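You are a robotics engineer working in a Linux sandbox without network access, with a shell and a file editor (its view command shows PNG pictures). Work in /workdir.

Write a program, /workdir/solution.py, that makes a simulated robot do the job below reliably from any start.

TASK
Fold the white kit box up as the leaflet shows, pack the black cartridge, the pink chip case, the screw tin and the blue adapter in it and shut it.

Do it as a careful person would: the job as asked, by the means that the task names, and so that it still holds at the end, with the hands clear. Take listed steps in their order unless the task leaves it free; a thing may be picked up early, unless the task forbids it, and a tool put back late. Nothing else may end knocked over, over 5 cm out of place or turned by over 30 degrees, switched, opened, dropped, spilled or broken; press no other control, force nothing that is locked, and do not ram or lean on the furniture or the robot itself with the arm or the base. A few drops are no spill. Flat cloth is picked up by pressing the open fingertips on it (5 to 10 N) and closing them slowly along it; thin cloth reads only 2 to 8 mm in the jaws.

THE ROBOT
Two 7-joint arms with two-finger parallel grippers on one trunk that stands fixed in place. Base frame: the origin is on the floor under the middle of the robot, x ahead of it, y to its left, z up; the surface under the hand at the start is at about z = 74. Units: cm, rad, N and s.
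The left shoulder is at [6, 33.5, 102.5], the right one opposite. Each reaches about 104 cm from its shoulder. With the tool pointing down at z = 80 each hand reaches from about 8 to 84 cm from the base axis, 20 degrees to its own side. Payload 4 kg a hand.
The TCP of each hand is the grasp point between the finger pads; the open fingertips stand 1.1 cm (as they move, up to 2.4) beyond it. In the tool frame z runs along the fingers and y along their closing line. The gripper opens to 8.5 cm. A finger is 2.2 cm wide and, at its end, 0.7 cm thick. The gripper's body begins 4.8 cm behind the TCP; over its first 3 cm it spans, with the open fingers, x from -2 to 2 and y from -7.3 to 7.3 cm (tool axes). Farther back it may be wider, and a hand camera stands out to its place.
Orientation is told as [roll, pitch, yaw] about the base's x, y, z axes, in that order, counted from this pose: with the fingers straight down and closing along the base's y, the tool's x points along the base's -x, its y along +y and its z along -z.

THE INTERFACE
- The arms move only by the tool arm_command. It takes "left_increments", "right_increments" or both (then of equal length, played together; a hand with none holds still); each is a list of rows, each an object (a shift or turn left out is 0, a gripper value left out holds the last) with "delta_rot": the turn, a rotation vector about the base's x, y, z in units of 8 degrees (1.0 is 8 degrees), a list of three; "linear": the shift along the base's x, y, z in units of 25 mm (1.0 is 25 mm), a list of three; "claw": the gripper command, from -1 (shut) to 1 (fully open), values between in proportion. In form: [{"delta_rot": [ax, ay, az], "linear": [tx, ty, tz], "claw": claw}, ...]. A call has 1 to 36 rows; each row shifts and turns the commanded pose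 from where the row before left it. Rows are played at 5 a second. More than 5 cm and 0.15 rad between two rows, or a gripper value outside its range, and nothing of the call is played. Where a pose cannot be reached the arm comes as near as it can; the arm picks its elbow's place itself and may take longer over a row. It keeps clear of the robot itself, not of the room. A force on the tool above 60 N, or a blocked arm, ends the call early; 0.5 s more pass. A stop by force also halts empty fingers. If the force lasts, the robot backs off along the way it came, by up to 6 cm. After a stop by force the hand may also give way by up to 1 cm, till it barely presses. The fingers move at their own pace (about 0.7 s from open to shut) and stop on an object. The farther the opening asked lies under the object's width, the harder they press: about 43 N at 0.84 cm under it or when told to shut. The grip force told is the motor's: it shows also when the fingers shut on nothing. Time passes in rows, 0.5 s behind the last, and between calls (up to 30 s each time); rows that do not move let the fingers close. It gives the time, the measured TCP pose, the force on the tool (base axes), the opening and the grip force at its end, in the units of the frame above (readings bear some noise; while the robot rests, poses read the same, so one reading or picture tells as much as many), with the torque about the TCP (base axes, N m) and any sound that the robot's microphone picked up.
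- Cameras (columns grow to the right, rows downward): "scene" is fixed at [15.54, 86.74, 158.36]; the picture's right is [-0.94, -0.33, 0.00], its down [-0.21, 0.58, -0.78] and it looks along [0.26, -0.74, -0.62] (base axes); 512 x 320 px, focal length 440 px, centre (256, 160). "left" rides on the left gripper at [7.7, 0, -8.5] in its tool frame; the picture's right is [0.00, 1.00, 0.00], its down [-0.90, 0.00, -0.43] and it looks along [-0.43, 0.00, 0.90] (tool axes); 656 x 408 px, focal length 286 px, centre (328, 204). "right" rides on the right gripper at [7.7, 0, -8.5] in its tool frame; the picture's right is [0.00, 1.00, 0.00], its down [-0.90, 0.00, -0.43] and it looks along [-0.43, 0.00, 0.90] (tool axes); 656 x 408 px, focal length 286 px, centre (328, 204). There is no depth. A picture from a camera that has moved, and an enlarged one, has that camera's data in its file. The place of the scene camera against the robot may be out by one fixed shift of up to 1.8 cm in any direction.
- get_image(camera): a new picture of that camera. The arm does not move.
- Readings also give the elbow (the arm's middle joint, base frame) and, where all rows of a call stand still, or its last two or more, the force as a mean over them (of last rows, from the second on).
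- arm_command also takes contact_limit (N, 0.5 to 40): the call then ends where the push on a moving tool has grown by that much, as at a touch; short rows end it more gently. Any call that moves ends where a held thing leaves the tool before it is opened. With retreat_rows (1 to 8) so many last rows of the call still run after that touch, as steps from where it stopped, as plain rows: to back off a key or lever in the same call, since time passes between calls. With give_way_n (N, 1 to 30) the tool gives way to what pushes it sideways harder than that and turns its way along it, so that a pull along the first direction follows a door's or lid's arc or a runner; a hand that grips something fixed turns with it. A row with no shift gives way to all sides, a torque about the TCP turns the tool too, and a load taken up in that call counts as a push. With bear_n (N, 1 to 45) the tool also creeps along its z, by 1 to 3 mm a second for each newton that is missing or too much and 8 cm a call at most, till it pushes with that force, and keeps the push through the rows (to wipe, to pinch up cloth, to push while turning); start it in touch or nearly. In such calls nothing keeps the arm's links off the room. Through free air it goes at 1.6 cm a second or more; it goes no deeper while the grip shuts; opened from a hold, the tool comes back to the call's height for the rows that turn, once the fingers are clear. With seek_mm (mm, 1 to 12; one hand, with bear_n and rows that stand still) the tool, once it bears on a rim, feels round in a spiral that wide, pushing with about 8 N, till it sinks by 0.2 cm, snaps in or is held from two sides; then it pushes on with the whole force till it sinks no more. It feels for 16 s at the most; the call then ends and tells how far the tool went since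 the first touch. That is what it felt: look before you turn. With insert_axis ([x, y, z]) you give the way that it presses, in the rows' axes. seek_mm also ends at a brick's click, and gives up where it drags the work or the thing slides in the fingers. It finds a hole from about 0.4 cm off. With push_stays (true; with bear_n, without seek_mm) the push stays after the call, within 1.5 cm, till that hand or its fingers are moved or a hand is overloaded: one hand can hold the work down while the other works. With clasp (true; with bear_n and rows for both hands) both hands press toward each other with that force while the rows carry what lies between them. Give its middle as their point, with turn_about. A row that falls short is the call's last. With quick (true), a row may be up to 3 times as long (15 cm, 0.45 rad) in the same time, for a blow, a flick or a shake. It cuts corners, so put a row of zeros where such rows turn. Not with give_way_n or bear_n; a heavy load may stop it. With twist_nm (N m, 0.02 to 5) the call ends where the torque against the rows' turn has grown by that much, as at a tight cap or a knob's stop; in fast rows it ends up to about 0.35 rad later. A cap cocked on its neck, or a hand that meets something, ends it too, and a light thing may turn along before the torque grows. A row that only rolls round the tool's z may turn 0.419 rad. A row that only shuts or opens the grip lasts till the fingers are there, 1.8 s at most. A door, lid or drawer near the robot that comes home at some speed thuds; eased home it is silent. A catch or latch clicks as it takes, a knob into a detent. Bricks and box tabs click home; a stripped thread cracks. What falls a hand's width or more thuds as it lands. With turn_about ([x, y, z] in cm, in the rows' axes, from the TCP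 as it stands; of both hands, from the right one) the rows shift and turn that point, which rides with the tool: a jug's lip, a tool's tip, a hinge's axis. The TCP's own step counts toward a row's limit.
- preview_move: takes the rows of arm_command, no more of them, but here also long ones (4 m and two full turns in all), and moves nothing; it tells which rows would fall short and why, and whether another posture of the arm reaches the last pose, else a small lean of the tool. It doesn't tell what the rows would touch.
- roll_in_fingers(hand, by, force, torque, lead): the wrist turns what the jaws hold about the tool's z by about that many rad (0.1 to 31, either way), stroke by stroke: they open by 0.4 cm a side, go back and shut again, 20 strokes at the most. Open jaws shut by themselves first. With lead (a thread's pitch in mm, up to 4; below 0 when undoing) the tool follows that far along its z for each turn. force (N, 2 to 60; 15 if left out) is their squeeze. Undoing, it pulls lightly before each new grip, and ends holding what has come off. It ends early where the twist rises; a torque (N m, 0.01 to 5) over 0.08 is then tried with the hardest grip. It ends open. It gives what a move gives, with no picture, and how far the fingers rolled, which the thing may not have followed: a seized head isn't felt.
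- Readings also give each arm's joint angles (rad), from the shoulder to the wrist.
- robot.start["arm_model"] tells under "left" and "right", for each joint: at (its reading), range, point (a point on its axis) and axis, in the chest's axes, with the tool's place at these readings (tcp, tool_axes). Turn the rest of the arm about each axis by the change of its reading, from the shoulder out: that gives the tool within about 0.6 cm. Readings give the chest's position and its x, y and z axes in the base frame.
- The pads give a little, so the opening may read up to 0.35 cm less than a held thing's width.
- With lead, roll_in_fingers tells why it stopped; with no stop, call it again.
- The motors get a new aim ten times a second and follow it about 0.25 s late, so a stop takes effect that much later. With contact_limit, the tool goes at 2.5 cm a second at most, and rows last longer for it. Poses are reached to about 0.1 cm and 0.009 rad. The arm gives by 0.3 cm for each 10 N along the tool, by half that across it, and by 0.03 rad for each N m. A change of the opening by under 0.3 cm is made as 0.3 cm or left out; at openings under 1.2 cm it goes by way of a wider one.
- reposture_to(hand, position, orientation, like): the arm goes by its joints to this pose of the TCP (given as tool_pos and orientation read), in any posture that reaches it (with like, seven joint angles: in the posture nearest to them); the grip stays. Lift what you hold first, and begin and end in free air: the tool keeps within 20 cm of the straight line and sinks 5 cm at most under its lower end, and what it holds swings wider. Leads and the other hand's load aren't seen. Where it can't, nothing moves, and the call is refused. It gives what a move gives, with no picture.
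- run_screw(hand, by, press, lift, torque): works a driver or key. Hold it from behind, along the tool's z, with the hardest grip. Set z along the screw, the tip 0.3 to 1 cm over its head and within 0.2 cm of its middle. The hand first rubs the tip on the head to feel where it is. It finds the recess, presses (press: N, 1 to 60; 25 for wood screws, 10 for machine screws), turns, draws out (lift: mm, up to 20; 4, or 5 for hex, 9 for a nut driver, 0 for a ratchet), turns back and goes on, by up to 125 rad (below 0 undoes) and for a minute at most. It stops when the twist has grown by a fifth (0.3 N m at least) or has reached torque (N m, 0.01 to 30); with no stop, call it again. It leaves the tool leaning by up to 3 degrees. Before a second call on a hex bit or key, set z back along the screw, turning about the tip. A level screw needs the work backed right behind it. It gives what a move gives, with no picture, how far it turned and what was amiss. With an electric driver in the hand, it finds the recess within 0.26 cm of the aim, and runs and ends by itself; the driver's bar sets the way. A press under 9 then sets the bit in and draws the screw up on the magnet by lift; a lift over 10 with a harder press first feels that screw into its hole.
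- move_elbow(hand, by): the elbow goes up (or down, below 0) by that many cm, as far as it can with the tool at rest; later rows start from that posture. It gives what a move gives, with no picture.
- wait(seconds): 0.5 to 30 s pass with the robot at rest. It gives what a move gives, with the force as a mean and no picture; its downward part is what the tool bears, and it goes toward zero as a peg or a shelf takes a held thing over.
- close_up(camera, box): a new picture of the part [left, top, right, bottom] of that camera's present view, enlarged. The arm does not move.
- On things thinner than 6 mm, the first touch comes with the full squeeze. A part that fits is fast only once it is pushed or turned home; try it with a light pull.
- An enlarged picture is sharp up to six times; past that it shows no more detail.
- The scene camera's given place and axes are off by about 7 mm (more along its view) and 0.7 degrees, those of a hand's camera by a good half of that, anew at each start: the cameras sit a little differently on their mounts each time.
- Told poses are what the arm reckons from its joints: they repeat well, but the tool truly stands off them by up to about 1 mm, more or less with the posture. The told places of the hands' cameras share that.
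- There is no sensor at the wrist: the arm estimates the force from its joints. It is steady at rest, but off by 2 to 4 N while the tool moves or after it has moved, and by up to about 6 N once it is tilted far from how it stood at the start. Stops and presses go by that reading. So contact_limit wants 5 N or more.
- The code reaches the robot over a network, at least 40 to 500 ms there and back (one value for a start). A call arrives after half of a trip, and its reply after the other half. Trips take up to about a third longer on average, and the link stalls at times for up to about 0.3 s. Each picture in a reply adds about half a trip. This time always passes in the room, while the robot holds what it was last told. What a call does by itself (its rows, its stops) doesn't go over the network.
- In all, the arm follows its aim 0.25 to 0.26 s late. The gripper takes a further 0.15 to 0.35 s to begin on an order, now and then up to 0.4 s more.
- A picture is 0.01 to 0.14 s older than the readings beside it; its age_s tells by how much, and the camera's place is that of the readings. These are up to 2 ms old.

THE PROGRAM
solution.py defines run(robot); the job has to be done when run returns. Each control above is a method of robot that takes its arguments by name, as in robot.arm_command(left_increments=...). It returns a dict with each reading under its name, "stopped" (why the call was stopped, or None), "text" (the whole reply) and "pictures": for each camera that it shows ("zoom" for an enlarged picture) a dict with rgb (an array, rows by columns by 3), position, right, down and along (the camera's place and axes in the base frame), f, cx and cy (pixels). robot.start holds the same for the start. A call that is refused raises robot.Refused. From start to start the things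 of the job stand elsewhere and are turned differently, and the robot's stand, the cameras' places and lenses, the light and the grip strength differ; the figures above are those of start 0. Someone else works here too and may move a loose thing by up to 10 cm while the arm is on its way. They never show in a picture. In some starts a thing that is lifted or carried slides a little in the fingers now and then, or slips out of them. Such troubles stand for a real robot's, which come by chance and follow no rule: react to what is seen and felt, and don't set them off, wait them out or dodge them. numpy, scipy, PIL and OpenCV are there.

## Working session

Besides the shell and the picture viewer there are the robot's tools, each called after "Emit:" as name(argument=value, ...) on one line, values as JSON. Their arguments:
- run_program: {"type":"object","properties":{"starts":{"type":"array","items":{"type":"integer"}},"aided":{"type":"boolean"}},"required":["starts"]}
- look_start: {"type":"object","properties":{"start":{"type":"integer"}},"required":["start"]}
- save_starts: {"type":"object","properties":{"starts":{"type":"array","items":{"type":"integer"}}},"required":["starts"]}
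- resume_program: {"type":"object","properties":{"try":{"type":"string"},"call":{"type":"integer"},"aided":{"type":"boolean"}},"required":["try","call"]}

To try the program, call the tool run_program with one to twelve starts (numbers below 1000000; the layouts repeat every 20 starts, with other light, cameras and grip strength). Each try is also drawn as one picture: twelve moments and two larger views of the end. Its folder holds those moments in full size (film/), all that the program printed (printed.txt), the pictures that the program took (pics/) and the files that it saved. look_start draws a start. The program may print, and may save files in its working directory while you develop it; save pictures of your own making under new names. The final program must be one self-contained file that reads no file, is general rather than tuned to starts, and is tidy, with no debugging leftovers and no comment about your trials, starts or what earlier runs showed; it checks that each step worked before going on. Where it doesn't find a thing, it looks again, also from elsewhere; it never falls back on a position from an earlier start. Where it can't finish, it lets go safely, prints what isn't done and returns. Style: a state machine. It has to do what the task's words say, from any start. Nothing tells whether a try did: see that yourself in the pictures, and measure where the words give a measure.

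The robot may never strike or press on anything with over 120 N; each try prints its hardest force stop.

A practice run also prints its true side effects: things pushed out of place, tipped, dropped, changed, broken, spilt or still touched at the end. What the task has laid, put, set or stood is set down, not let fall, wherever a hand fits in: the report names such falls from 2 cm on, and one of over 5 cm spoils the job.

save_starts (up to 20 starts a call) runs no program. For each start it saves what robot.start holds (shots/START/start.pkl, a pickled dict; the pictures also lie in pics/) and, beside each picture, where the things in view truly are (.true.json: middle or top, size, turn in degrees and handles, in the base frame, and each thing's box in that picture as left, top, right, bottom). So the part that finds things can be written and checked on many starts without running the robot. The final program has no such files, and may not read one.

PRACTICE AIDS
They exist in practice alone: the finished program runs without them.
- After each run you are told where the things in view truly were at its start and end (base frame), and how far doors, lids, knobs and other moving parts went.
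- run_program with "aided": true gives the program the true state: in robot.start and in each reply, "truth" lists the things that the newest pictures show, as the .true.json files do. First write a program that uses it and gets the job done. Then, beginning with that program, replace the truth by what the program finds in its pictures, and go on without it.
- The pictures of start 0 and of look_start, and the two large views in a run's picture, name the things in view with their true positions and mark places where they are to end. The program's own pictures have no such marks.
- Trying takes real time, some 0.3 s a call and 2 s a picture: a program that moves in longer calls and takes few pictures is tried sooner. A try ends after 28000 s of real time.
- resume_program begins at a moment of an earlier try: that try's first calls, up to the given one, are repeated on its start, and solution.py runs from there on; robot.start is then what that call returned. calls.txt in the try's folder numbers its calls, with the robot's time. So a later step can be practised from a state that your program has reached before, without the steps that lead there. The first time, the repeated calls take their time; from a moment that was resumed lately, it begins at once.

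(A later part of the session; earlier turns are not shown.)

```bash
cd /workdir; cat src/7_job.py
```

```text
# ------------------------------------------------------------------------------------- the job

class Job:
    """The state machine. Each state does its step and names the next; `decide` goes by what is seen."""

    ATTEMPTS = {'move a part aside': 10, 'fold a side': 7, 'fold ears': 6, 'roll the front wall': 4, 'slide the box': 8,
                "lift the lid's edge": 4, 'raise the lid': 4, 'fold a wing': 8, 'pack a part': 16, 'shut the lid': 4,
                'survey': 12}
    # For each step: the lines that have to be in reach, and where the fingers need room.
    NEEDS = {'fold a side': ((), SIDE_FINGER_AREA), 'fold ears': (TRAY_LINES, []),
             'roll the front wall': (TRAY_LINES[2:], FRONT_FINGER_AREA), "lift the lid's edge": (LID_LINES, LID_FINGER_AREA),
             'raise the lid': (LID_LINES[1:], LID_FINGER_AREA), 'fold a wing': (WING_LINES, []),
             'pack a part': (LID_LINES[2:], []), 'shut the lid': (LID_LINES[3:], [])}

    def __init__(self, robot):
        self.arms = Arms(robot)
        self.box = Box()
        self.eyes = Eyes(robot, self.arms, self.box)
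        self.parts = self.eyes.parts
        self.plan = Planner(self.arms, self.box, self.parts, self.eyes.table)
        self.subject = None         # the panel, side, part or goal that the present state works on
        self.held = None            # (hand, part, width) while a part is in the fingers
        self.tried = dict.fromkeys([*self.ATTEMPTS, *PARTS], 0)
        self.states = {'survey': self.survey, 'decide': self.decide,
                       'move a part aside': self.move_aside, 'fold a side': self.fold_side, 'fold ears': self.fold_ears,
                       'roll the front wall': self.roll_front_wall, 'slide the box': self.slide_box,
                       "lift the lid's edge": self.lift_lid_edge, 'raise the lid': self.raise_lid, 'fold a wing': self.fold_wing,
                       'pack a part': self.pack, 'shut the lid': self.shut, 'draw back': self.draw_back}

    def run(self):
        state = 'survey'
        while state != 'done':
            if state in self.ATTEMPTS:
                self.tried[state] += 1
                if self.tried[state] > self.ATTEMPTS[state]:
                    return self.give_up(state)
            try:
                state = self.states[state]()
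            except Trouble as trouble:
                print(f'{state}: {trouble}')
                state = 'survey'

    # ---- what is seen, and what follows from it

    @property
    def height(self):
        return HIGH_HOVER if self.box.top() > HOVER - 3 else HOVER

    def packed(self, name):
        return name in self.parts and self.box.holds(self.parts[name])

    def survey(self):
        """At the start, and after any trouble: free the hands and look at everything anew."""
        self.let_go()
        self.eyes.survey()
        return 'decide'

    def next_step(self):
        """The first step of the leaflet that is still to be done, and its subject."""
        angle, box = self.box.angle, self.box
        if not box.front_locked():
            for side in HANDS:
                if angle[side + ' side'] < 70:
                    return 'fold a side', side
            for side in HANDS[::-1]:
                if min(angle[side + ' front ear'], angle[side + ' back ear']) < 68:
                    return 'fold ears', side
            return 'roll the front wall', None
        if box.lid_down() and angle['lid flap'] < 15:
            return "lift the lid's edge", None
        if angle['back wall'] < 38:
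            return 'raise the lid', None
        for side in HANDS:
            if angle[side + ' lid wing'] < 82 and not any(map(self.packed, PARTS)):
                return 'fold a wing', side
        for name in PARTS:
            if not self.packed(name):
                return 'pack a part', name
        return 'draw back' if box.is_shut() else 'shut the lid', None

    def decide(self):
        """Choose the next step, but first make room for it and bring the box within reach."""
        state, self.subject = self.next_step()
        if state not in self.NEEDS:
            return state
        lines, finger_area = self.NEEDS[state]
        goal = self.plan.box_pose(lines, finger_area)
        blocking = self.plan.blocking(goal, finger_area)
        wanted = blocking[0] if blocking else self.subject if self.subject in self.parts else None
        if wanted and self.plan.hemmed_in(wanted):
            goal = self.plan.box_pose(lines, finger_area, shunned=wanted)
            blocking = self.plan.blocking(goal, finger_area)
        elif wanted and not blocking:
            costs = [self.plan.grip(self.subject, self.plan.gates(), packing)[0] for packing in (True, False)]
            blocking += [self.subject] * int(costs[0] > max(costs[1] + 1, 4))
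        if blocking:
            self.subject = blocking[0], goal
            return 'move a part aside'
        if length(goal - self.box.pose) > 0:
            self.subject = goal
            return 'slide the box'
        return state

    def confirm(self, pose, shift=1.5, expected=None):
        """Look whether the box still lies where it was taken to be."""
        self.eyes.look(expected)
        if length(self.box.pose[:2] - pose[:2]) > shift or abs(wrap(self.box.pose[2] - pose[2])) > 4 * shift:
            raise Trouble('the box is no longer where it was')

    # ---- folding

    def stance_for(self, name):
        return Stance(self.arms, self.box, name, self.plan.pusher(name))

    def take_stance(self, name, pusher_at, holder_at, lean, force, pusher_z=0.0):
        stance = self.stance_for(name)
        stance.approach(pusher_at, holder_at)
        if name == 'front wall':
            self.arms.swing_elbow_out(stance.holder)
        self.confirm(stance.frame)
        stance.descend((pusher_at, max(pusher_z, 1.0)), (holder_at, 1.8, lean))
        stance.bear_down(force, None if pusher_z else pusher_at)
        self.confirm(stance.frame, 1.0)
        return stance

    def leave(self, stance, expected, height=HOVER + 3):
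        """Lift both hands and look at the creases that have been worked on."""
        stance.withdraw(height)
        self.eyes.look(expected)
        return 'decide'

    def fold_side(self):
        side = self.subject
        stance = self.take_stance(side + ' side', SIDE_HEIGHT + 1, -8.2, 25, 28)
        stance.fold_side()
        return self.leave(stance, {side + ' side': 82, side + ' front ear': -10, side + ' back ear': -10})

    def fold_ears(self):
        side = self.subject
        stance = self.take_stance(side + ' ears', 3.0, -8.2, 25, 22, pusher_z=6.0)
        for end, ear in ((SIDE[side], ' front ear'), (-SIDE[side], ' back ear')):
            if self.box.angle[side + ear] < 68:
                stance.fold_ear(end, self.box.angle[side + ' side'])
        return self.leave(stance, {side + ' side': 80, side + ' front ear': 82, side + ' back ear': 82})

    def roll_front_wall(self):
        stance = self.take_stance('front wall', FLOOR_U + WALL + WALL_TOP + INNER_WALL + 1, -3.5, 20, 28)
        if self.box.angle['wall top'] + self.box.angle['inner wall'] > 80:
            stance.right_front_wall()
        else:
            if self.box.front_edge_height() < 1.3:
                stance.crease_wall_top()
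            stance.curl_front_wall()
        stance.lock_front_wall()
        return self.leave(stance, LOCKED)

    def lift_lid_edge(self):
        """Bend the flap's edge just off the table, so that a finger can raise the lid by it."""
        stance = self.take_stance('lid flap', FLAP + 1, -8.5, 20, 24)
        stance.lift_edge(0, FLAP, 40, 1.6)
        stance.let_down(0, FLAP, 40)
        return self.leave(stance, {'lid flap': 26})

    def raise_lid(self):
        stance = self.stance_for('lid')
        stance.approach(FLAP_U + FLAP + 1, -6.85)
        self.confirm(stance.frame)
        stance.descend((FLAP_U + FLAP + 1, 1.0), (-6.85, 6.1, 30))
        stance.brace()
        slope = self.box.angle['back wall'] + self.box.angle['lid']
        if slope < 33:
            stance.tilt_lid(max(slope, 0), self.box.angle['lid flap'])
        stance.raise_lid()
        stance.release_brace()
        return self.leave(stance, RAISED, HIGH_HOVER)

    def fold_wing(self):
        wing = self.subject + ' lid wing'
        stance = WingStance(self.arms, self.box, wing, self.plan.pusher(wing))
        stance.approach_wing()
        self.confirm(stance.frame, expected=RAISED)
        stance.descend_to_wing()
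        stance.bear_down(28)
        self.confirm(stance.frame, 1.0)
        if self.box.angle[wing] < 55:
            stance.swing_wing()
        stance.press_wing()
        return self.leave(stance, {wing: 94}, HIGH_HOVER)

    def shut(self):
        stance = self.stance_for('shutting')
        stance.approach(17, -8, HIGH_HOVER)
        self.confirm(stance.frame)
        stance.descend((14.5, 4.6, 35), (-6.85, 6.1, 30))
        stance.brace()
        self.confirm(stance.frame, 1.0)
        stance.bring_lid_over(self.box.angle['back wall'], self.box.angle['lid'])
        stance.release_brace()
        stance.roll_lid(72)
        self.box.angle.update({'back wall': 90, 'lid': 72, 'left back ear': 90, 'right back ear': 90})
        self.confirm(stance.frame)
        stance.tuck_flap(min(self.box.angle['lid flap'], 54))
        self.box.angle['lid flap'] = 90
        self.eyes.look({'lid': 83})
        if self.box.angle['lid'] < 76:
            raise Trouble('the flap has not gone in')
        stance.press_lid()
        return self.leave(stance, {'back wall': 89, 'lid': 92}, HIGH_HOVER)

    def slide_box(self):
        """Take the box by a standing wall and slide it over the table."""
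        arms, start = self.arms, self.box.pose.copy()
        hand, path, gap = self.plan.slide(self.subject)
        arms.travel({hand: altered(path[0], z=self.height)}, self.height, start[1])
        self.confirm(start, 0.8)
        arms.make_way(hand, path)
        arms.lower({hand: path[0]})
        arms.set_gap(hand, gap)
        try:
            arms.move({hand: [altered(pose, gap=gap) for pose in path]}, step=1.0, turn=2.5, dwell=0.4)
        finally:
            turn = arms.pose[hand][3] - path[0][3]
            self.eyes.move_box(np.r_[placed([*arms.pose[hand][:2], turn], start[:2] - path[0][:2]), start[2] + wrap(turn)])
        arms.set_gap(hand, path[-1][5])
        return self.look_back(hand)

    # ---- the parts

    def aim(self, hand, name, grip):
        """Look at a part from close by and set the grip on it."""
        self.eyes.look()
        if name not in self.eyes.in_sight:
            raise Trouble(f'the {name} is not in sight')
        aimed = follow_part(grip, name, self.parts[name])
        if length(aimed[:2] - grip[:2]) > 2 or abs(wrap(aimed[3] - grip[3])) > 15:
            raise Trouble(f'the {name} is no longer where it was')
        return aimed

    def pick(self, name, goals, for_packing):
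        """Go to a part, look at it once more from close by, take it and bring it low over the table to one of the goals."""
        arms, height = self.arms, self.height
        _, hand, grip, width = self.plan.grip(name, goals, for_packing)
        arms.travel({hand: altered(grip, z=height)}, height, self.box.pose[1])
        arms.lower({hand: altered(grip, z=7.0)}, touch=14)
        grip = self.aim(hand, name, grip)
        arms.lower({hand: altered(grip, z=grip[2] + 2.2)})
        grip = self.aim(hand, name, grip)
        arms.lower({hand: grip})
        arms.set_gap(hand, width - 1.0)
        way = self.plan.way(name, hand, arms.pose[hand], goals, self.plan.obstacles(name))[1]
        self.held = hand, name, width
        del self.parts[name]
        picture = self.eyes.hold_picture(hand, name)
        self.carry(way)
        return hand, picture

    def carry(self, path):
        hand, name, width = self.held
        if self.arms.gap(hand) > width - 0.6:
            self.arms.make_way(hand, path)
            self.arms.move({hand: path}, step=2.0, dwell=0.2)
        if abs(self.arms.gap(hand) - width + 0.1) > 0.4:
            raise Trouble(f'the {name} is not in the fingers')

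    def set_down(self):
        """Lower what is held until it bears, open the fingers a little and draw them out."""
        arms, (hand, name, width) = self.arms, self.held
        pose = arms.pose[hand]
        if arms.gap(hand) > width - 0.6:
            self.parts[name] = np.r_[pose[:2], pose[3] + 90 * (width > PARTS[name][0][0])]
            lowest = GRIP_HEIGHT + FINGER * abs(sin(pose[4])) + CARD * self.packed(name) - 0.2
            arms.move({hand: [altered(pose, z=lowest)]}, step=0.5, dwell=0.2, touch=8, exact=False)
            arms.set_gap(hand, max(arms.gap(hand), width) + 0.8)
        self.held = None
        arms.move({hand: [altered(arms.pose[hand], z=max(arms.pose[hand][2], 3.5))]}, step=1.0, exact=False)

    def move_aside(self):
        name, goal = self.subject
        hand, _ = self.pick(name, [self.plan.parking(name, goal)], False)
        self.set_down()
        return self.look_back(hand)

    def pack(self):
        name, arms, box = self.subject, self.arms, self.box
        if name not in self.parts:
            print(f'The {name} is not in sight.')
            return 'survey'
        hand, picture = self.pick(name, self.plan.gates(), True)
        gate = arms.pose[hand]
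        turn = arms.roll_to(hand, altered(gate, azimuth=box.pose[2] + 180))
        self.carry([altered(gate, azimuth=gate[3] + share * turn) for share in (0.5, 1)])
        self.confirm(box.pose.copy(), 3)
        self.tried[name] += 1
        if self.eyes.has_slid(hand, name, picture) and self.tried[name] < 4:
            raise Trouble(f'the {name} has slid in the fingers')
        slot = self.plan.slot(name)
        over = altered(arms.pose[hand], z=GRIP_HEIGHT + FRONT_RIM[1] + 0.38)
        self.carry([over, altered(over, x=slot[0], y=slot[1], azimuth=box.pose[2] + 180)])
        self.confirm(box.pose.copy(), 0.7)
        self.set_down()
        return self.look_back(hand)

    def look_back(self, hand):
        self.arms.lift(self.height, [hand])
        self.eyes.look()
        return 'decide'

    # ---- the end

    def draw_back(self):
        self.arms.lift(HIGH_HOVER)
        print('The box is folded, packed and shut.')
        return 'done'

    def let_go(self):
        """Set down whatever a hand holds, and open a hand that is shut on the box."""
        if self.held:
            self.set_down()
        for hand in HANDS:
            if 0 < self.arms.pose[hand][5] < 1:
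                self.arms.set_gap(hand, 3.0)

    def give_up(self, state):
        try:
            self.let_go()
            self.arms.lift(HIGH_HOVER)
        except Trouble as trouble:
            print(f'The hands could not be drawn back: {trouble}')
        if self.box.pose is None:
            print('Not done: the box was not found, so nothing is folded, packed or shut.')
            return
        missing = [name for name in PARTS if not self.packed(name)]
        print(f"Not done: gave up at '{state}'. The next step would be to {self.next_step()[0]}; "
              f"not packed: {', '.join(missing) or 'nothing'}; the lid is {'' if self.box.is_shut() else 'not '}shut.")


def run(robot):
    Job(robot).run()
```

```bash
cd /workdir; cat src/1_base.py src/2_arms.py src/3_box.py
```

```text
"""Fold the flat kit box, pack its four parts and shut it.

Lengths are in cm, angles in degrees, heights above the table. The box frame has its origin
in the middle of the box's floor, u toward the lid and v to the left of that.

A hand's pose is (x, y, z, azimuth, lean, gap): where its fingertips are, the direction in which
its camera stands out, how far its body leans that way, and how far the fingers are open.
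"""
from contextlib import suppress
from itertools import product

import cv2
import numpy as np
from scipy.spatial.transform import Rotation

TABLE = 74.0
HANDS = ('left', 'right')
SIDE = {'left': 1, 'right': -1}
OTHER = {'left': 'right', 'right': 'left'}


class Trouble(Exception):
    """A step did not go as it should."""


class Slip(Trouble):
    """Something has left the fingers."""


def sin(degrees):
    return np.sin(np.radians(degrees))


def cos(degrees):
    return np.cos(np.radians(degrees))


def heading(degrees):
    return np.stack([cos(degrees), sin(degrees)], -1)


def bearing(vector):
    return np.degrees(np.arctan2(vector[..., 1], vector[..., 0]))


def wrap(degrees, period=360):
    return (degrees + period / 2) % period - period / 2


def length(vector):
    return np.linalg.norm(vector, axis=-1)


def placed(pose, points):
    """Points of the frame (x, y, turn) in the base frame; any further coordinate stays."""
    pose, points = np.asarray(pose, float), np.asarray(points, float)
    c, s = cos(pose[..., 2]), sin(pose[..., 2])
    u, v = points[..., 0], points[..., 1]
    x, y = pose[..., 0] + c * u - s * v, pose[..., 1] + s * u + c * v
    rest = [np.broadcast_to(points[..., k], x.shape) for k in range(2, points.shape[-1])]
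    return np.stack([x, y] + rest, -1)


def local(pose, points):
    """Base-frame points (x, y) in the frame (x, y, turn)."""
    pose = np.asarray(pose, float)
    offset = np.asarray(points, float)[..., :2] - pose[..., :2]
    return placed(pose * [0, 0, -1], offset)


# ------------------------------------------------------------------------------------ the arms

FINGER = 1.1            # half the width of a finger
FULL_GAP = 8.5
TIP_TO_WRIST = 33.35
UPPER_ARM, FOREARM = 42.1, 31.4
SHOULDER = {hand: np.array([6.0, 33.5 * SIDE[hand], 102.5 - TABLE]) for hand in HANDS}
TOOL_DOWN = np.diag([-1.0, 1.0, -1.0])
ELBOW_SWING = np.array([-0.55, 0, -1, 0, 0.75, 0, -0.6])    # how the joints turn as an elbow swings outward


def tool_axes(azimuth, lean):
    c, s, cl, sl = cos(azimuth), sin(azimuth), cos(lean), sin(lean)
    return np.array([[cl * c, s, -sl * c], [cl * s, -c, -sl * s], [-sl, 0.0, -cl]])


def tip_beyond_tcp(gap):
    return np.sqrt(5.75 ** 2 - (gap / 2 - 0.56) ** 2) - 3.32


def tool_up(pose):
    azimuth, lean = pose[..., 3], pose[..., 4]
    return np.stack([sin(lean) * cos(azimuth), sin(lean) * sin(azimuth), cos(lean)], -1)


def wrist_of(pose):
    return pose[..., :3] + TIP_TO_WRIST * tool_up(pose)


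def elbow_of(hand, pose):
    """Where the elbow settles for a pose: above the line to the wrist and a little outward."""
    span = wrist_of(pose) - SHOULDER[hand]
    distance = length(span)[..., None]
    along = span / distance
    foot = np.minimum((distance ** 2 + UPPER_ARM ** 2 - FOREARM ** 2) / (2 * distance), UPPER_ARM)
    out = np.array([0.0, 0.3 * SIDE[hand], 1.0])
    out = out - (along @ out)[..., None] * along
    return SHOULDER[hand] + foot * along + np.sqrt(UPPER_ARM ** 2 - foot ** 2) * out / length(out)[..., None]


def strain(hand, pose):
    """0 for a pose that the arm takes with ease; it grows as the arm nears its limits."""
    wrist = wrist_of(pose)
    distance = length(wrist - SHOULDER[hand])
    forearm = elbow_of(hand, pose) - wrist
    bend = np.degrees(np.arccos(np.clip(np.sum(forearm * tool_up(pose), -1) / length(forearm), -1, 1)))
    excess = [distance - 69.5, 27.5 - distance, (bend - 106) / 3, 15 - length(wrist[..., :2])]
    return np.maximum(excess, 0).sum(0)


def room_between(poses):
    """How near the middle lines of the two arms come to each other, with the hands in these poses."""
    joints = {hand: (SHOULDER[hand], elbow_of(hand, pose), wrist_of(pose), pose[..., :3]) for hand, pose in poses.items()}
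    rooms = []
    for hand, (_, elbow, wrist, _) in joints.items():
        other = joints[OTHER[hand]]
        for point, (start, end) in product((wrist, (wrist + elbow) / 2), zip(other, other[1:])):
            share = np.sum((point - start) * (end - start), -1) / length(end - start) ** 2
            rooms.append(length(point - start - np.clip(share, 0, 1)[..., None] * (end - start)))
    return np.min(rooms, 0)


def roll_room(hand, pose):
    """How far the hand is from the end of its roll, where its camera points at the elbow."""
    return np.abs(wrap(pose[..., 3] - bearing(elbow_of(hand, pose) - wrist_of(pose))))


def within_reach(hand, pose):
    """The pose, drawn toward the shoulder at the same height if it lies too far out."""
    span = wrist_of(pose) - SHOULDER[hand]
    share = min(np.sqrt(72 ** 2 - span[2] ** 2) / length(span[:2]), 1)
    return pose + np.r_[(share - 1) * span[:2], 0, 0, 0, 0]


def altered(pose, **values):
    pose = np.array(pose, float)
    for key, value in values.items():
        pose[('x', 'y', 'z', 'azimuth', 'lean', 'gap').index(key)] = value
    return pose


class Arms:
    """Moves the fingertips along straight lines and keeps track of what has been commanded."""

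    def __init__(self, robot):
        self.robot = robot
        self.reading = robot.start
        self.pose, self.sent = {}, {}
        self.missed = {hand: [] for hand in HANDS}      # poses at which a hand fell short
        self.clicks = 0
        for hand in HANDS:
            self.adopt_reading(hand, min(self.gap(hand), FULL_GAP))

    def gap(self, hand):
        return float(self.reading[hand + '_grip_width'])

    def force(self, hand):
        return np.array(self.reading[hand + '_force'], float)

    def tcp(self, hand):
        axes = Rotation.from_euler('xyz', self.reading[hand + '_orientation']).as_matrix() @ TOOL_DOWN
        return np.array(self.reading[hand + '_tool_pos']) - [0, 0, TABLE], axes

    def tip(self, hand):
        point, axes = self.tcp(hand)
        return point + axes[:, 2] * tip_beyond_tcp(self.gap(hand))

    def strain(self, hand, pose):
        """A pose's strain, and more of it near where this hand has fallen short before."""
        offsets = [length(wrist_of(pose) - wrist_of(missed)) + 0.05 * np.abs(wrap(pose[..., 3] - missed[3]))
                   for missed in self.missed[hand]]
        return strain(hand, pose) + sum(5 * np.maximum(1 - offset / 14, 0) for offset in offsets)

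    def adopt_reading(self, hand, gap):
        point, axes = self.sent[hand] = self.tcp(hand)
        azimuth = np.degrees(np.arctan2(axes[0, 1], -axes[1, 1]))
        lean = np.degrees(np.arcsin(-axes[2, 0]))
        self.pose[hand] = np.r_[point + axes[:, 2] * tip_beyond_tcp(gap), azimuth, lean, gap]

    def row_to(self, hand, pose):
        axes = tool_axes(pose[3], pose[4])
        point = pose[:3] - axes[:, 2] * tip_beyond_tcp(pose[5])
        last_point, last_axes = self.sent[hand]
        self.pose[hand], self.sent[hand] = pose, (point, axes)
        turn = np.degrees(Rotation.from_matrix(axes @ last_axes.T).as_rotvec())
        return {'linear': ((point - last_point) / 2.5).tolist(), 'delta_rot': (turn / 8).tolist(),
                'claw': float(np.clip(2 * pose[5] / FULL_GAP - 1, -1, 1))}

    def move(self, paths, step=3.0, dwell=0.0, touch=None, turn=8.0, exact=True):
        """Lead each hand through its list of poses, by `step` cm and `turn` degrees a row.

        The lists are played together. With `touch` (N) the move ends at a contact and returns True.
        Unless it has to be `exact`, it may also end where a hand falls short of a pose.
        """
        last = {hand: self.pose[hand] for hand in paths}
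        track = []
        for index in range(max(len(path) for path in paths.values())):
            change = {}
            for hand, path in paths.items():
                change[hand] = np.array(path[min(index, len(path) - 1)], float) - last[hand]
                change[hand][3] = wrap(change[hand][3])
            count = max(max(length(c[:3]) / step, length(c[3:5]) / turn, 1) for c in change.values())
            count = int(np.ceil(count - 1e-6))
            track += [{hand: last[hand] + change[hand] * k / count for hand in paths} for k in range(1, count + 1)]
            last = track[-1]
        track += [last] * int(round(5 * dwell))
        options = {'contact_limit': touch} if touch else {}
        for first in range(0, len(track), 36):
            rows = {hand + '_increments': [self.row_to(hand, poses[hand]) for poses in track[first:first + 36]]
                    for hand in paths}
            if self.play(rows, options, exact):
                return True
        return False

    def play(self, rows, options, exact):
        hands = [hand for hand in HANDS if hand + '_increments' in rows]
        try:
            self.reading = self.robot.arm_command(**rows, **options)
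        except self.robot.Refused as refusal:
            for hand in hands:
                self.adopt_reading(hand, self.pose[hand][5])
            raise Trouble(f'a move was refused ({refusal})')
        text, stopped = self.reading['text'], self.reading['stopped']
        self.clicks += sum(line.count('click') for line in text.splitlines() if line.startswith('heard'))
        short = [hand for hand in hands if f'{hand} hand out of reach' in text]
        for hand in hands if stopped or short else ():
            self.adopt_reading(hand, self.pose[hand][5])
        if short and exact:
            self.missed[short[0]].append(self.pose[short[0]])
            raise Trouble(f'the {short[0]} hand could not reach its pose')
        if stopped and not options:
            raise (Slip if 'left the tool' in stopped else Trouble)(f'a move was stopped ({stopped})')
        return bool(stopped or short)

    def lower(self, goals, touch=10):
        """Go down slowly to these poses, at which nothing should touch the hands."""
        if self.move({hand: [goal] for hand, goal in goals.items()}, step=0.5, dwell=0.2, touch=touch):
            raise Trouble('a hand met something on its way down')

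    def set_gap(self, hand, gap):
        self.move({hand: [altered(self.pose[hand], gap=gap)]}, dwell=0.8)

    def lift(self, height, hands=HANDS):
        """Draw the hands straight up; one after the other where the arms are in each other's way."""
        for group in [hands] + 2 * [[hand] for hand in hands]:
            low = [hand for hand in group if self.pose[hand][2] < height - 0.3]
            if low:
                self.move({hand: [altered(self.pose[hand], z=height)] for hand in low}, step=3.0, exact=False)
                self.catch_up(low)
        if min(self.pose[hand][2] for hand in hands) < 7:
            raise Trouble('a hand cannot be lifted clear')

    def catch_up(self, hands):
        """Go on from where these free hands are, if that is not where they were sent."""
        for hand in hands:
            if length(self.tcp(hand)[0] - self.sent[hand][0]) > 0.3:
                self.adopt_reading(hand, self.pose[hand][5])

    def swing_elbow_out(self, hand):
        """Take an elbow that points inward out of the other arm's way, with the hand staying where it is."""
        joints = np.array(self.reading[hand + '_joint angles'])
        if joints[2] > -0.25:
            like = joints + (joints[2] + 0.6) * ELBOW_SWING
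            with suppress(self.robot.Refused):
                self.reading = self.robot.reposture_to(hand=hand, position=self.reading[hand + '_tool_pos'],
                                                       orientation=self.reading[hand + '_orientation'], like=like.tolist())
                self.adopt_reading(hand, self.pose[hand][5])

    def last_joint(self, hand, goal, turn):
        """The angle that the hand's last joint will have when it has gone to a pose with this turn."""
        elbow = np.array(self.reading[hand + '_elbow']) - [0, 0, TABLE]
        swing = wrap(bearing(elbow_of(hand, goal) - wrist_of(goal)) - bearing(elbow - wrist_of(self.pose[hand])))
        return np.degrees(self.reading[hand + '_joint angles'][6]) - SIDE[hand] * (turn - swing)

    def roll_to(self, hand, goal):
        """The turn that brings the hand to a pose without passing the end of its last joint."""
        turn = wrap(goal[3] - self.pose[hand][3])
        joint = self.last_joint(hand, goal, turn)
        return turn - SIDE[hand] * (wrap(joint - 12) + 12 - joint)

    def waiting_pose(self, hand, poses, height):
        """An easy pose for this hand that leaves the other one room to go through these poses."""
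        now, side = self.pose[hand], SIDE[hand]
        aside = max(np.max(side * np.array(poses)[:, 1]) + 32, side * now[1], 10)
        pose = altered(now, x=np.clip(now[0], 36, 52), y=side * aside, z=max(now[2], height), lean=0)
        joint = self.last_joint(hand, pose, 0)
        return altered(pose, azimuth=now[3] + side * (joint - np.clip(joint, -120, 120)))

    def make_way(self, hand, poses):
        """Take the other hand out of the way if this one would come near it in these poses."""
        other = OTHER[hand]
        goal = self.waiting_pose(other, poses, self.pose[other][2])
        if abs(goal[1] - self.pose[other][1]) > 3:
            self.move({other: [goal]}, step=4.4)

    def travel(self, goals, height, middle):
        """Bring the hands over to new poses at a safe height, turning them on their own sides.

        `middle` is the y that divides these sides. A hand without a goal waits on its side.
        """
        self.lift(height)
        goals = {hand: within_reach(hand, np.array(goal, float)) for hand, goal in goals.items()}
        paths = {}
        for hand in HANDS:
            now, side = self.pose[hand], SIDE[hand]
            goal = goals[hand] if hand in goals else self.waiting_pose(hand, [(0, middle), goals[OTHER[hand]][:2]], height)
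            turn = self.roll_to(hand, goal)
            start, end = (np.array([np.clip(pose[0], 36, 56), side * max(side * middle + 22, side * pose[1]),
                                    max(pose[2], height), now[3] + turned, 0, goal[5]])
                          for pose, turned in ((now, np.clip(turn, -15, 15)), (goal, turn)))
            near = abs(turn) < 20 and length(goal[:2] - now[:2]) < 8
            paths[hand] = [] if near else list(np.linspace(start, end, 4)) if hand in goals else [goal]
            paths[hand] += [goal]
        self.move(paths, step=4.4, dwell=0.2, exact=False)
        self.catch_up(HANDS)
        if any(length(self.pose[hand][:3] - goal[:3]) > 1 or abs(wrap(self.pose[hand][3] - goal[3])) > 10
               for hand, goal in goals.items()):
            self.move({hand: [path[-1]] for hand, path in paths.items()}, dwell=0.2)
# ------------------------------------------------------------------------------------- the box

CARD = 0.3              # thickness of the card
WALL = 4.3              # from a wall's foot crease to its top crease
FLOOR_U, FLOOR_V = 7.41, 8.65
SIDE_HEIGHT = 4.35
EAR_U = 7.06
WALL_TOP, INNER_WALL = 0.69, 4.15
LID, LID_V = 13.81, 8.22
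FLAP = 3.44
FLAP_U = FLOOR_U + WALL + LID
FRONT_RIM = (-7.06, 4.6)    # u and height of the finished front wall's top


def mirrored(outline):
    return [(u, -v) for u, v in outline[::-1]]


def symmetric(outline):
    return outline + mirrored(outline)


def make_panels():
    """name: (parent, point on its crease, crease axis, outline), all as they lie in the flat blank."""
    panels = {
        'floor': (None, (0, 0), (0, 1), symmetric([(7.41, 8.65), (-7.41, 8.65)])),
        'front wall': ('floor', (-7.41, 0), (0, 1), symmetric([(-7.41, 8.9), (-11.71, 8.9)])),
        'wall top': ('front wall', (-11.71, 0), (0, 1), symmetric([(-11.71, 8.45), (-12.4, 8.45)])),
        'inner wall': ('wall top', (-12.4, 0), (0, 1), symmetric([(-12.4, 8.45), (-16.55, 8.2)])),
        'back wall': ('floor', (7.41, 0), (0, -1), symmetric([(11.71, 8.72), (7.41, 8.72)])),
        'lid': ('back wall', (11.71, 0), (0, -1), symmetric([(25.52, 8.25), (11.71, 8.25)])),
        'lid flap': ('lid', (25.52, 0), (0, -1), symmetric([(28.95, 6.6), (25.52, 7.8)]))}
    for side in HANDS:
        sign = SIDE[side]
        flip = list if sign > 0 else mirrored
        panels[side + ' side'] = ('floor', (0, sign * FLOOR_V), (sign, 0),
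                                  flip([(-7.06, 8.65), (7.06, 8.65), (7.06, 13.0), (-7.06, 13.0)]))
        panels[side + ' front ear'] = (side + ' side', (-EAR_U, 0), (0, 1), flip(
            [(-7.06, 9.0), (-7.06, 12.85), (-10.7, 12.85), (-12.7, 11.85), (-12.7, 9.0)]))
        panels[side + ' back ear'] = (side + ' side', (EAR_U, 0), (0, -1), flip(
            [(7.06, 9.0), (12.15, 9.0), (12.15, 11.85), (10.15, 12.85), (7.06, 12.85)]))
        panels[side + ' lid wing'] = ('lid', (0, sign * LID_V), (sign, 0), flip(
            [(12.35, 8.22), (24.95, 8.22), (23.55, 11.72), (16.3, 11.72), (14.0, 10.5), (13.1, 9.75), (12.5, 8.95)]))
    return panels


PANELS = make_panels()
CREASES = list(PANELS)[1:]
LOCKED = {'left side': 90, 'right side': 90, 'left front ear': 90, 'right front ear': 90,
          'front wall': 89, 'wall top': 88, 'inner wall': 91}
RAISED = {'back wall': 46, 'lid': 42, 'lid flap': 31}      # where the creases of the standing lid spring back to


def panel_frames(angle):
    """name: (rotation, shift) that take a panel from its place in the blank to its place in the box."""
    frames = {}
    for name, (parent, point, axis, _) in PANELS.items():
        outer, shift = frames[parent] if parent else (np.eye(3), np.array([0, 0, CARD / 2]))
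        cross = np.array([[0, 0, axis[1]], [0, 0, -axis[0]], [-axis[1], axis[0], 0]])
        turn = np.eye(3) + sin(angle[name]) * cross + (1 - cos(angle[name])) * cross @ cross
        point = np.array([*point, 0.0])
        frames[name] = outer @ turn, shift + outer @ (point - turn @ point)
    return frames


def along_path(corners, spacing):
    """Points on the straight lines through these corners, at most `spacing` apart."""
    corners = np.asarray(corners, float)
    legs = [np.linspace(a, b, int(length((b - a)[:3]) / spacing) + 1, endpoint=False) for a, b in zip(corners, corners[1:])]
    return np.concatenate(legs + [corners[-1:]])


class Box:
    """What is known of the box: its pose (x, y, turn) and the angle of each crease."""

    def __init__(self, pose=None, angle=()):
        self.pose = pose
        self.angle = {**dict.fromkeys(PANELS, 0.0), **dict(angle)}

    def points(self):
        """Points on the edges of all panels, in the box frame."""
        return np.concatenate([along_path(PANELS[name][3] + PANELS[name][3][:1], 0.8) @ turn[:, :2].T + shift
                               for name, (turn, shift) in panel_frames(self.angle).items()])

    def top(self):
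        return self.points()[:, 2].max()

    def holds(self, part):
        return bool(self.front_locked() and np.all(np.abs(local(self.pose, part)) < [6.5, 8]))

    def front_edge_height(self):
        slopes = np.cumsum([self.angle[name] for name in ('front wall', 'wall top', 'inner wall')])
        return sin(slopes) @ [WALL, WALL_TOP, INNER_WALL] + 4 * (slopes[-1] > 90)

    def front_locked(self):
        return self.angle['front wall'] > 80 and self.angle['wall top'] + self.angle['inner wall'] > 165

    def lid_down(self):
        return self.angle['back wall'] + self.angle['lid'] < 30

    def is_shut(self):
        return self.angle['back wall'] > 82 and self.angle['back wall'] + self.angle['lid'] > 174


def lid_point(back, lid, reach):
    """(u, z) on the lid's outer face, `reach` from its crease, at these angles of back wall and lid."""
    crease = np.array([FLOOR_U, CARD / 2]) + WALL * heading(back)
    return crease + reach * heading(back + lid) + CARD / 2 * heading(back + lid - 90)


def flap_edge(back, lid, flap):
    """(u, z) of the flap's outer edge, at these angles of back wall, lid and flap."""
    slopes = np.cumsum([back, lid, flap])
    return np.dot([WALL, LID, FLAP], heading(slopes)) + [FLOOR_U, CARD / 2] + CARD / 2 * heading(slopes[-1] - 90)


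def curl_point(front, curl, reach):
    """(-u, z) of a finger's lower edge that bears on the inner wall, `reach` from its crease.

    `front` is the front wall's angle, and `curl` how much further the inner wall is turned.
    """
    inner = front + curl
    crease = (np.array([FLOOR_U, CARD / 2]) + WALL * heading(front)
              + WALL_TOP * heading(front + min(90, 0.7 * curl)) + CARD / 2 * heading(inner - 90))
    point, edge = crease + reach * heading(inner), crease + INNER_WALL * heading(inner)
    return max(point[0], edge[0]), point[1]


# The parts: width (across which they are gripped), length, height, and their place (u, v) in the box.
PARTS = {'black cartridge': ((4.6, 5.8, 1.8), (-2.5, 3.0)),
         'pink chip case': ((3.8, 5.6, 2.0), (3.4, -3.5)),
         'screw tin': ((4.4, 4.4, 2.1), (3.5, 3.1)),
         'blue adapter': ((3.4, 5.4, 1.7), (-2.8, -3.6))}
ROUND_PART = 'screw tin'
GRIP_HEIGHT = 0.5       # of the fingertips above a part's foot
```

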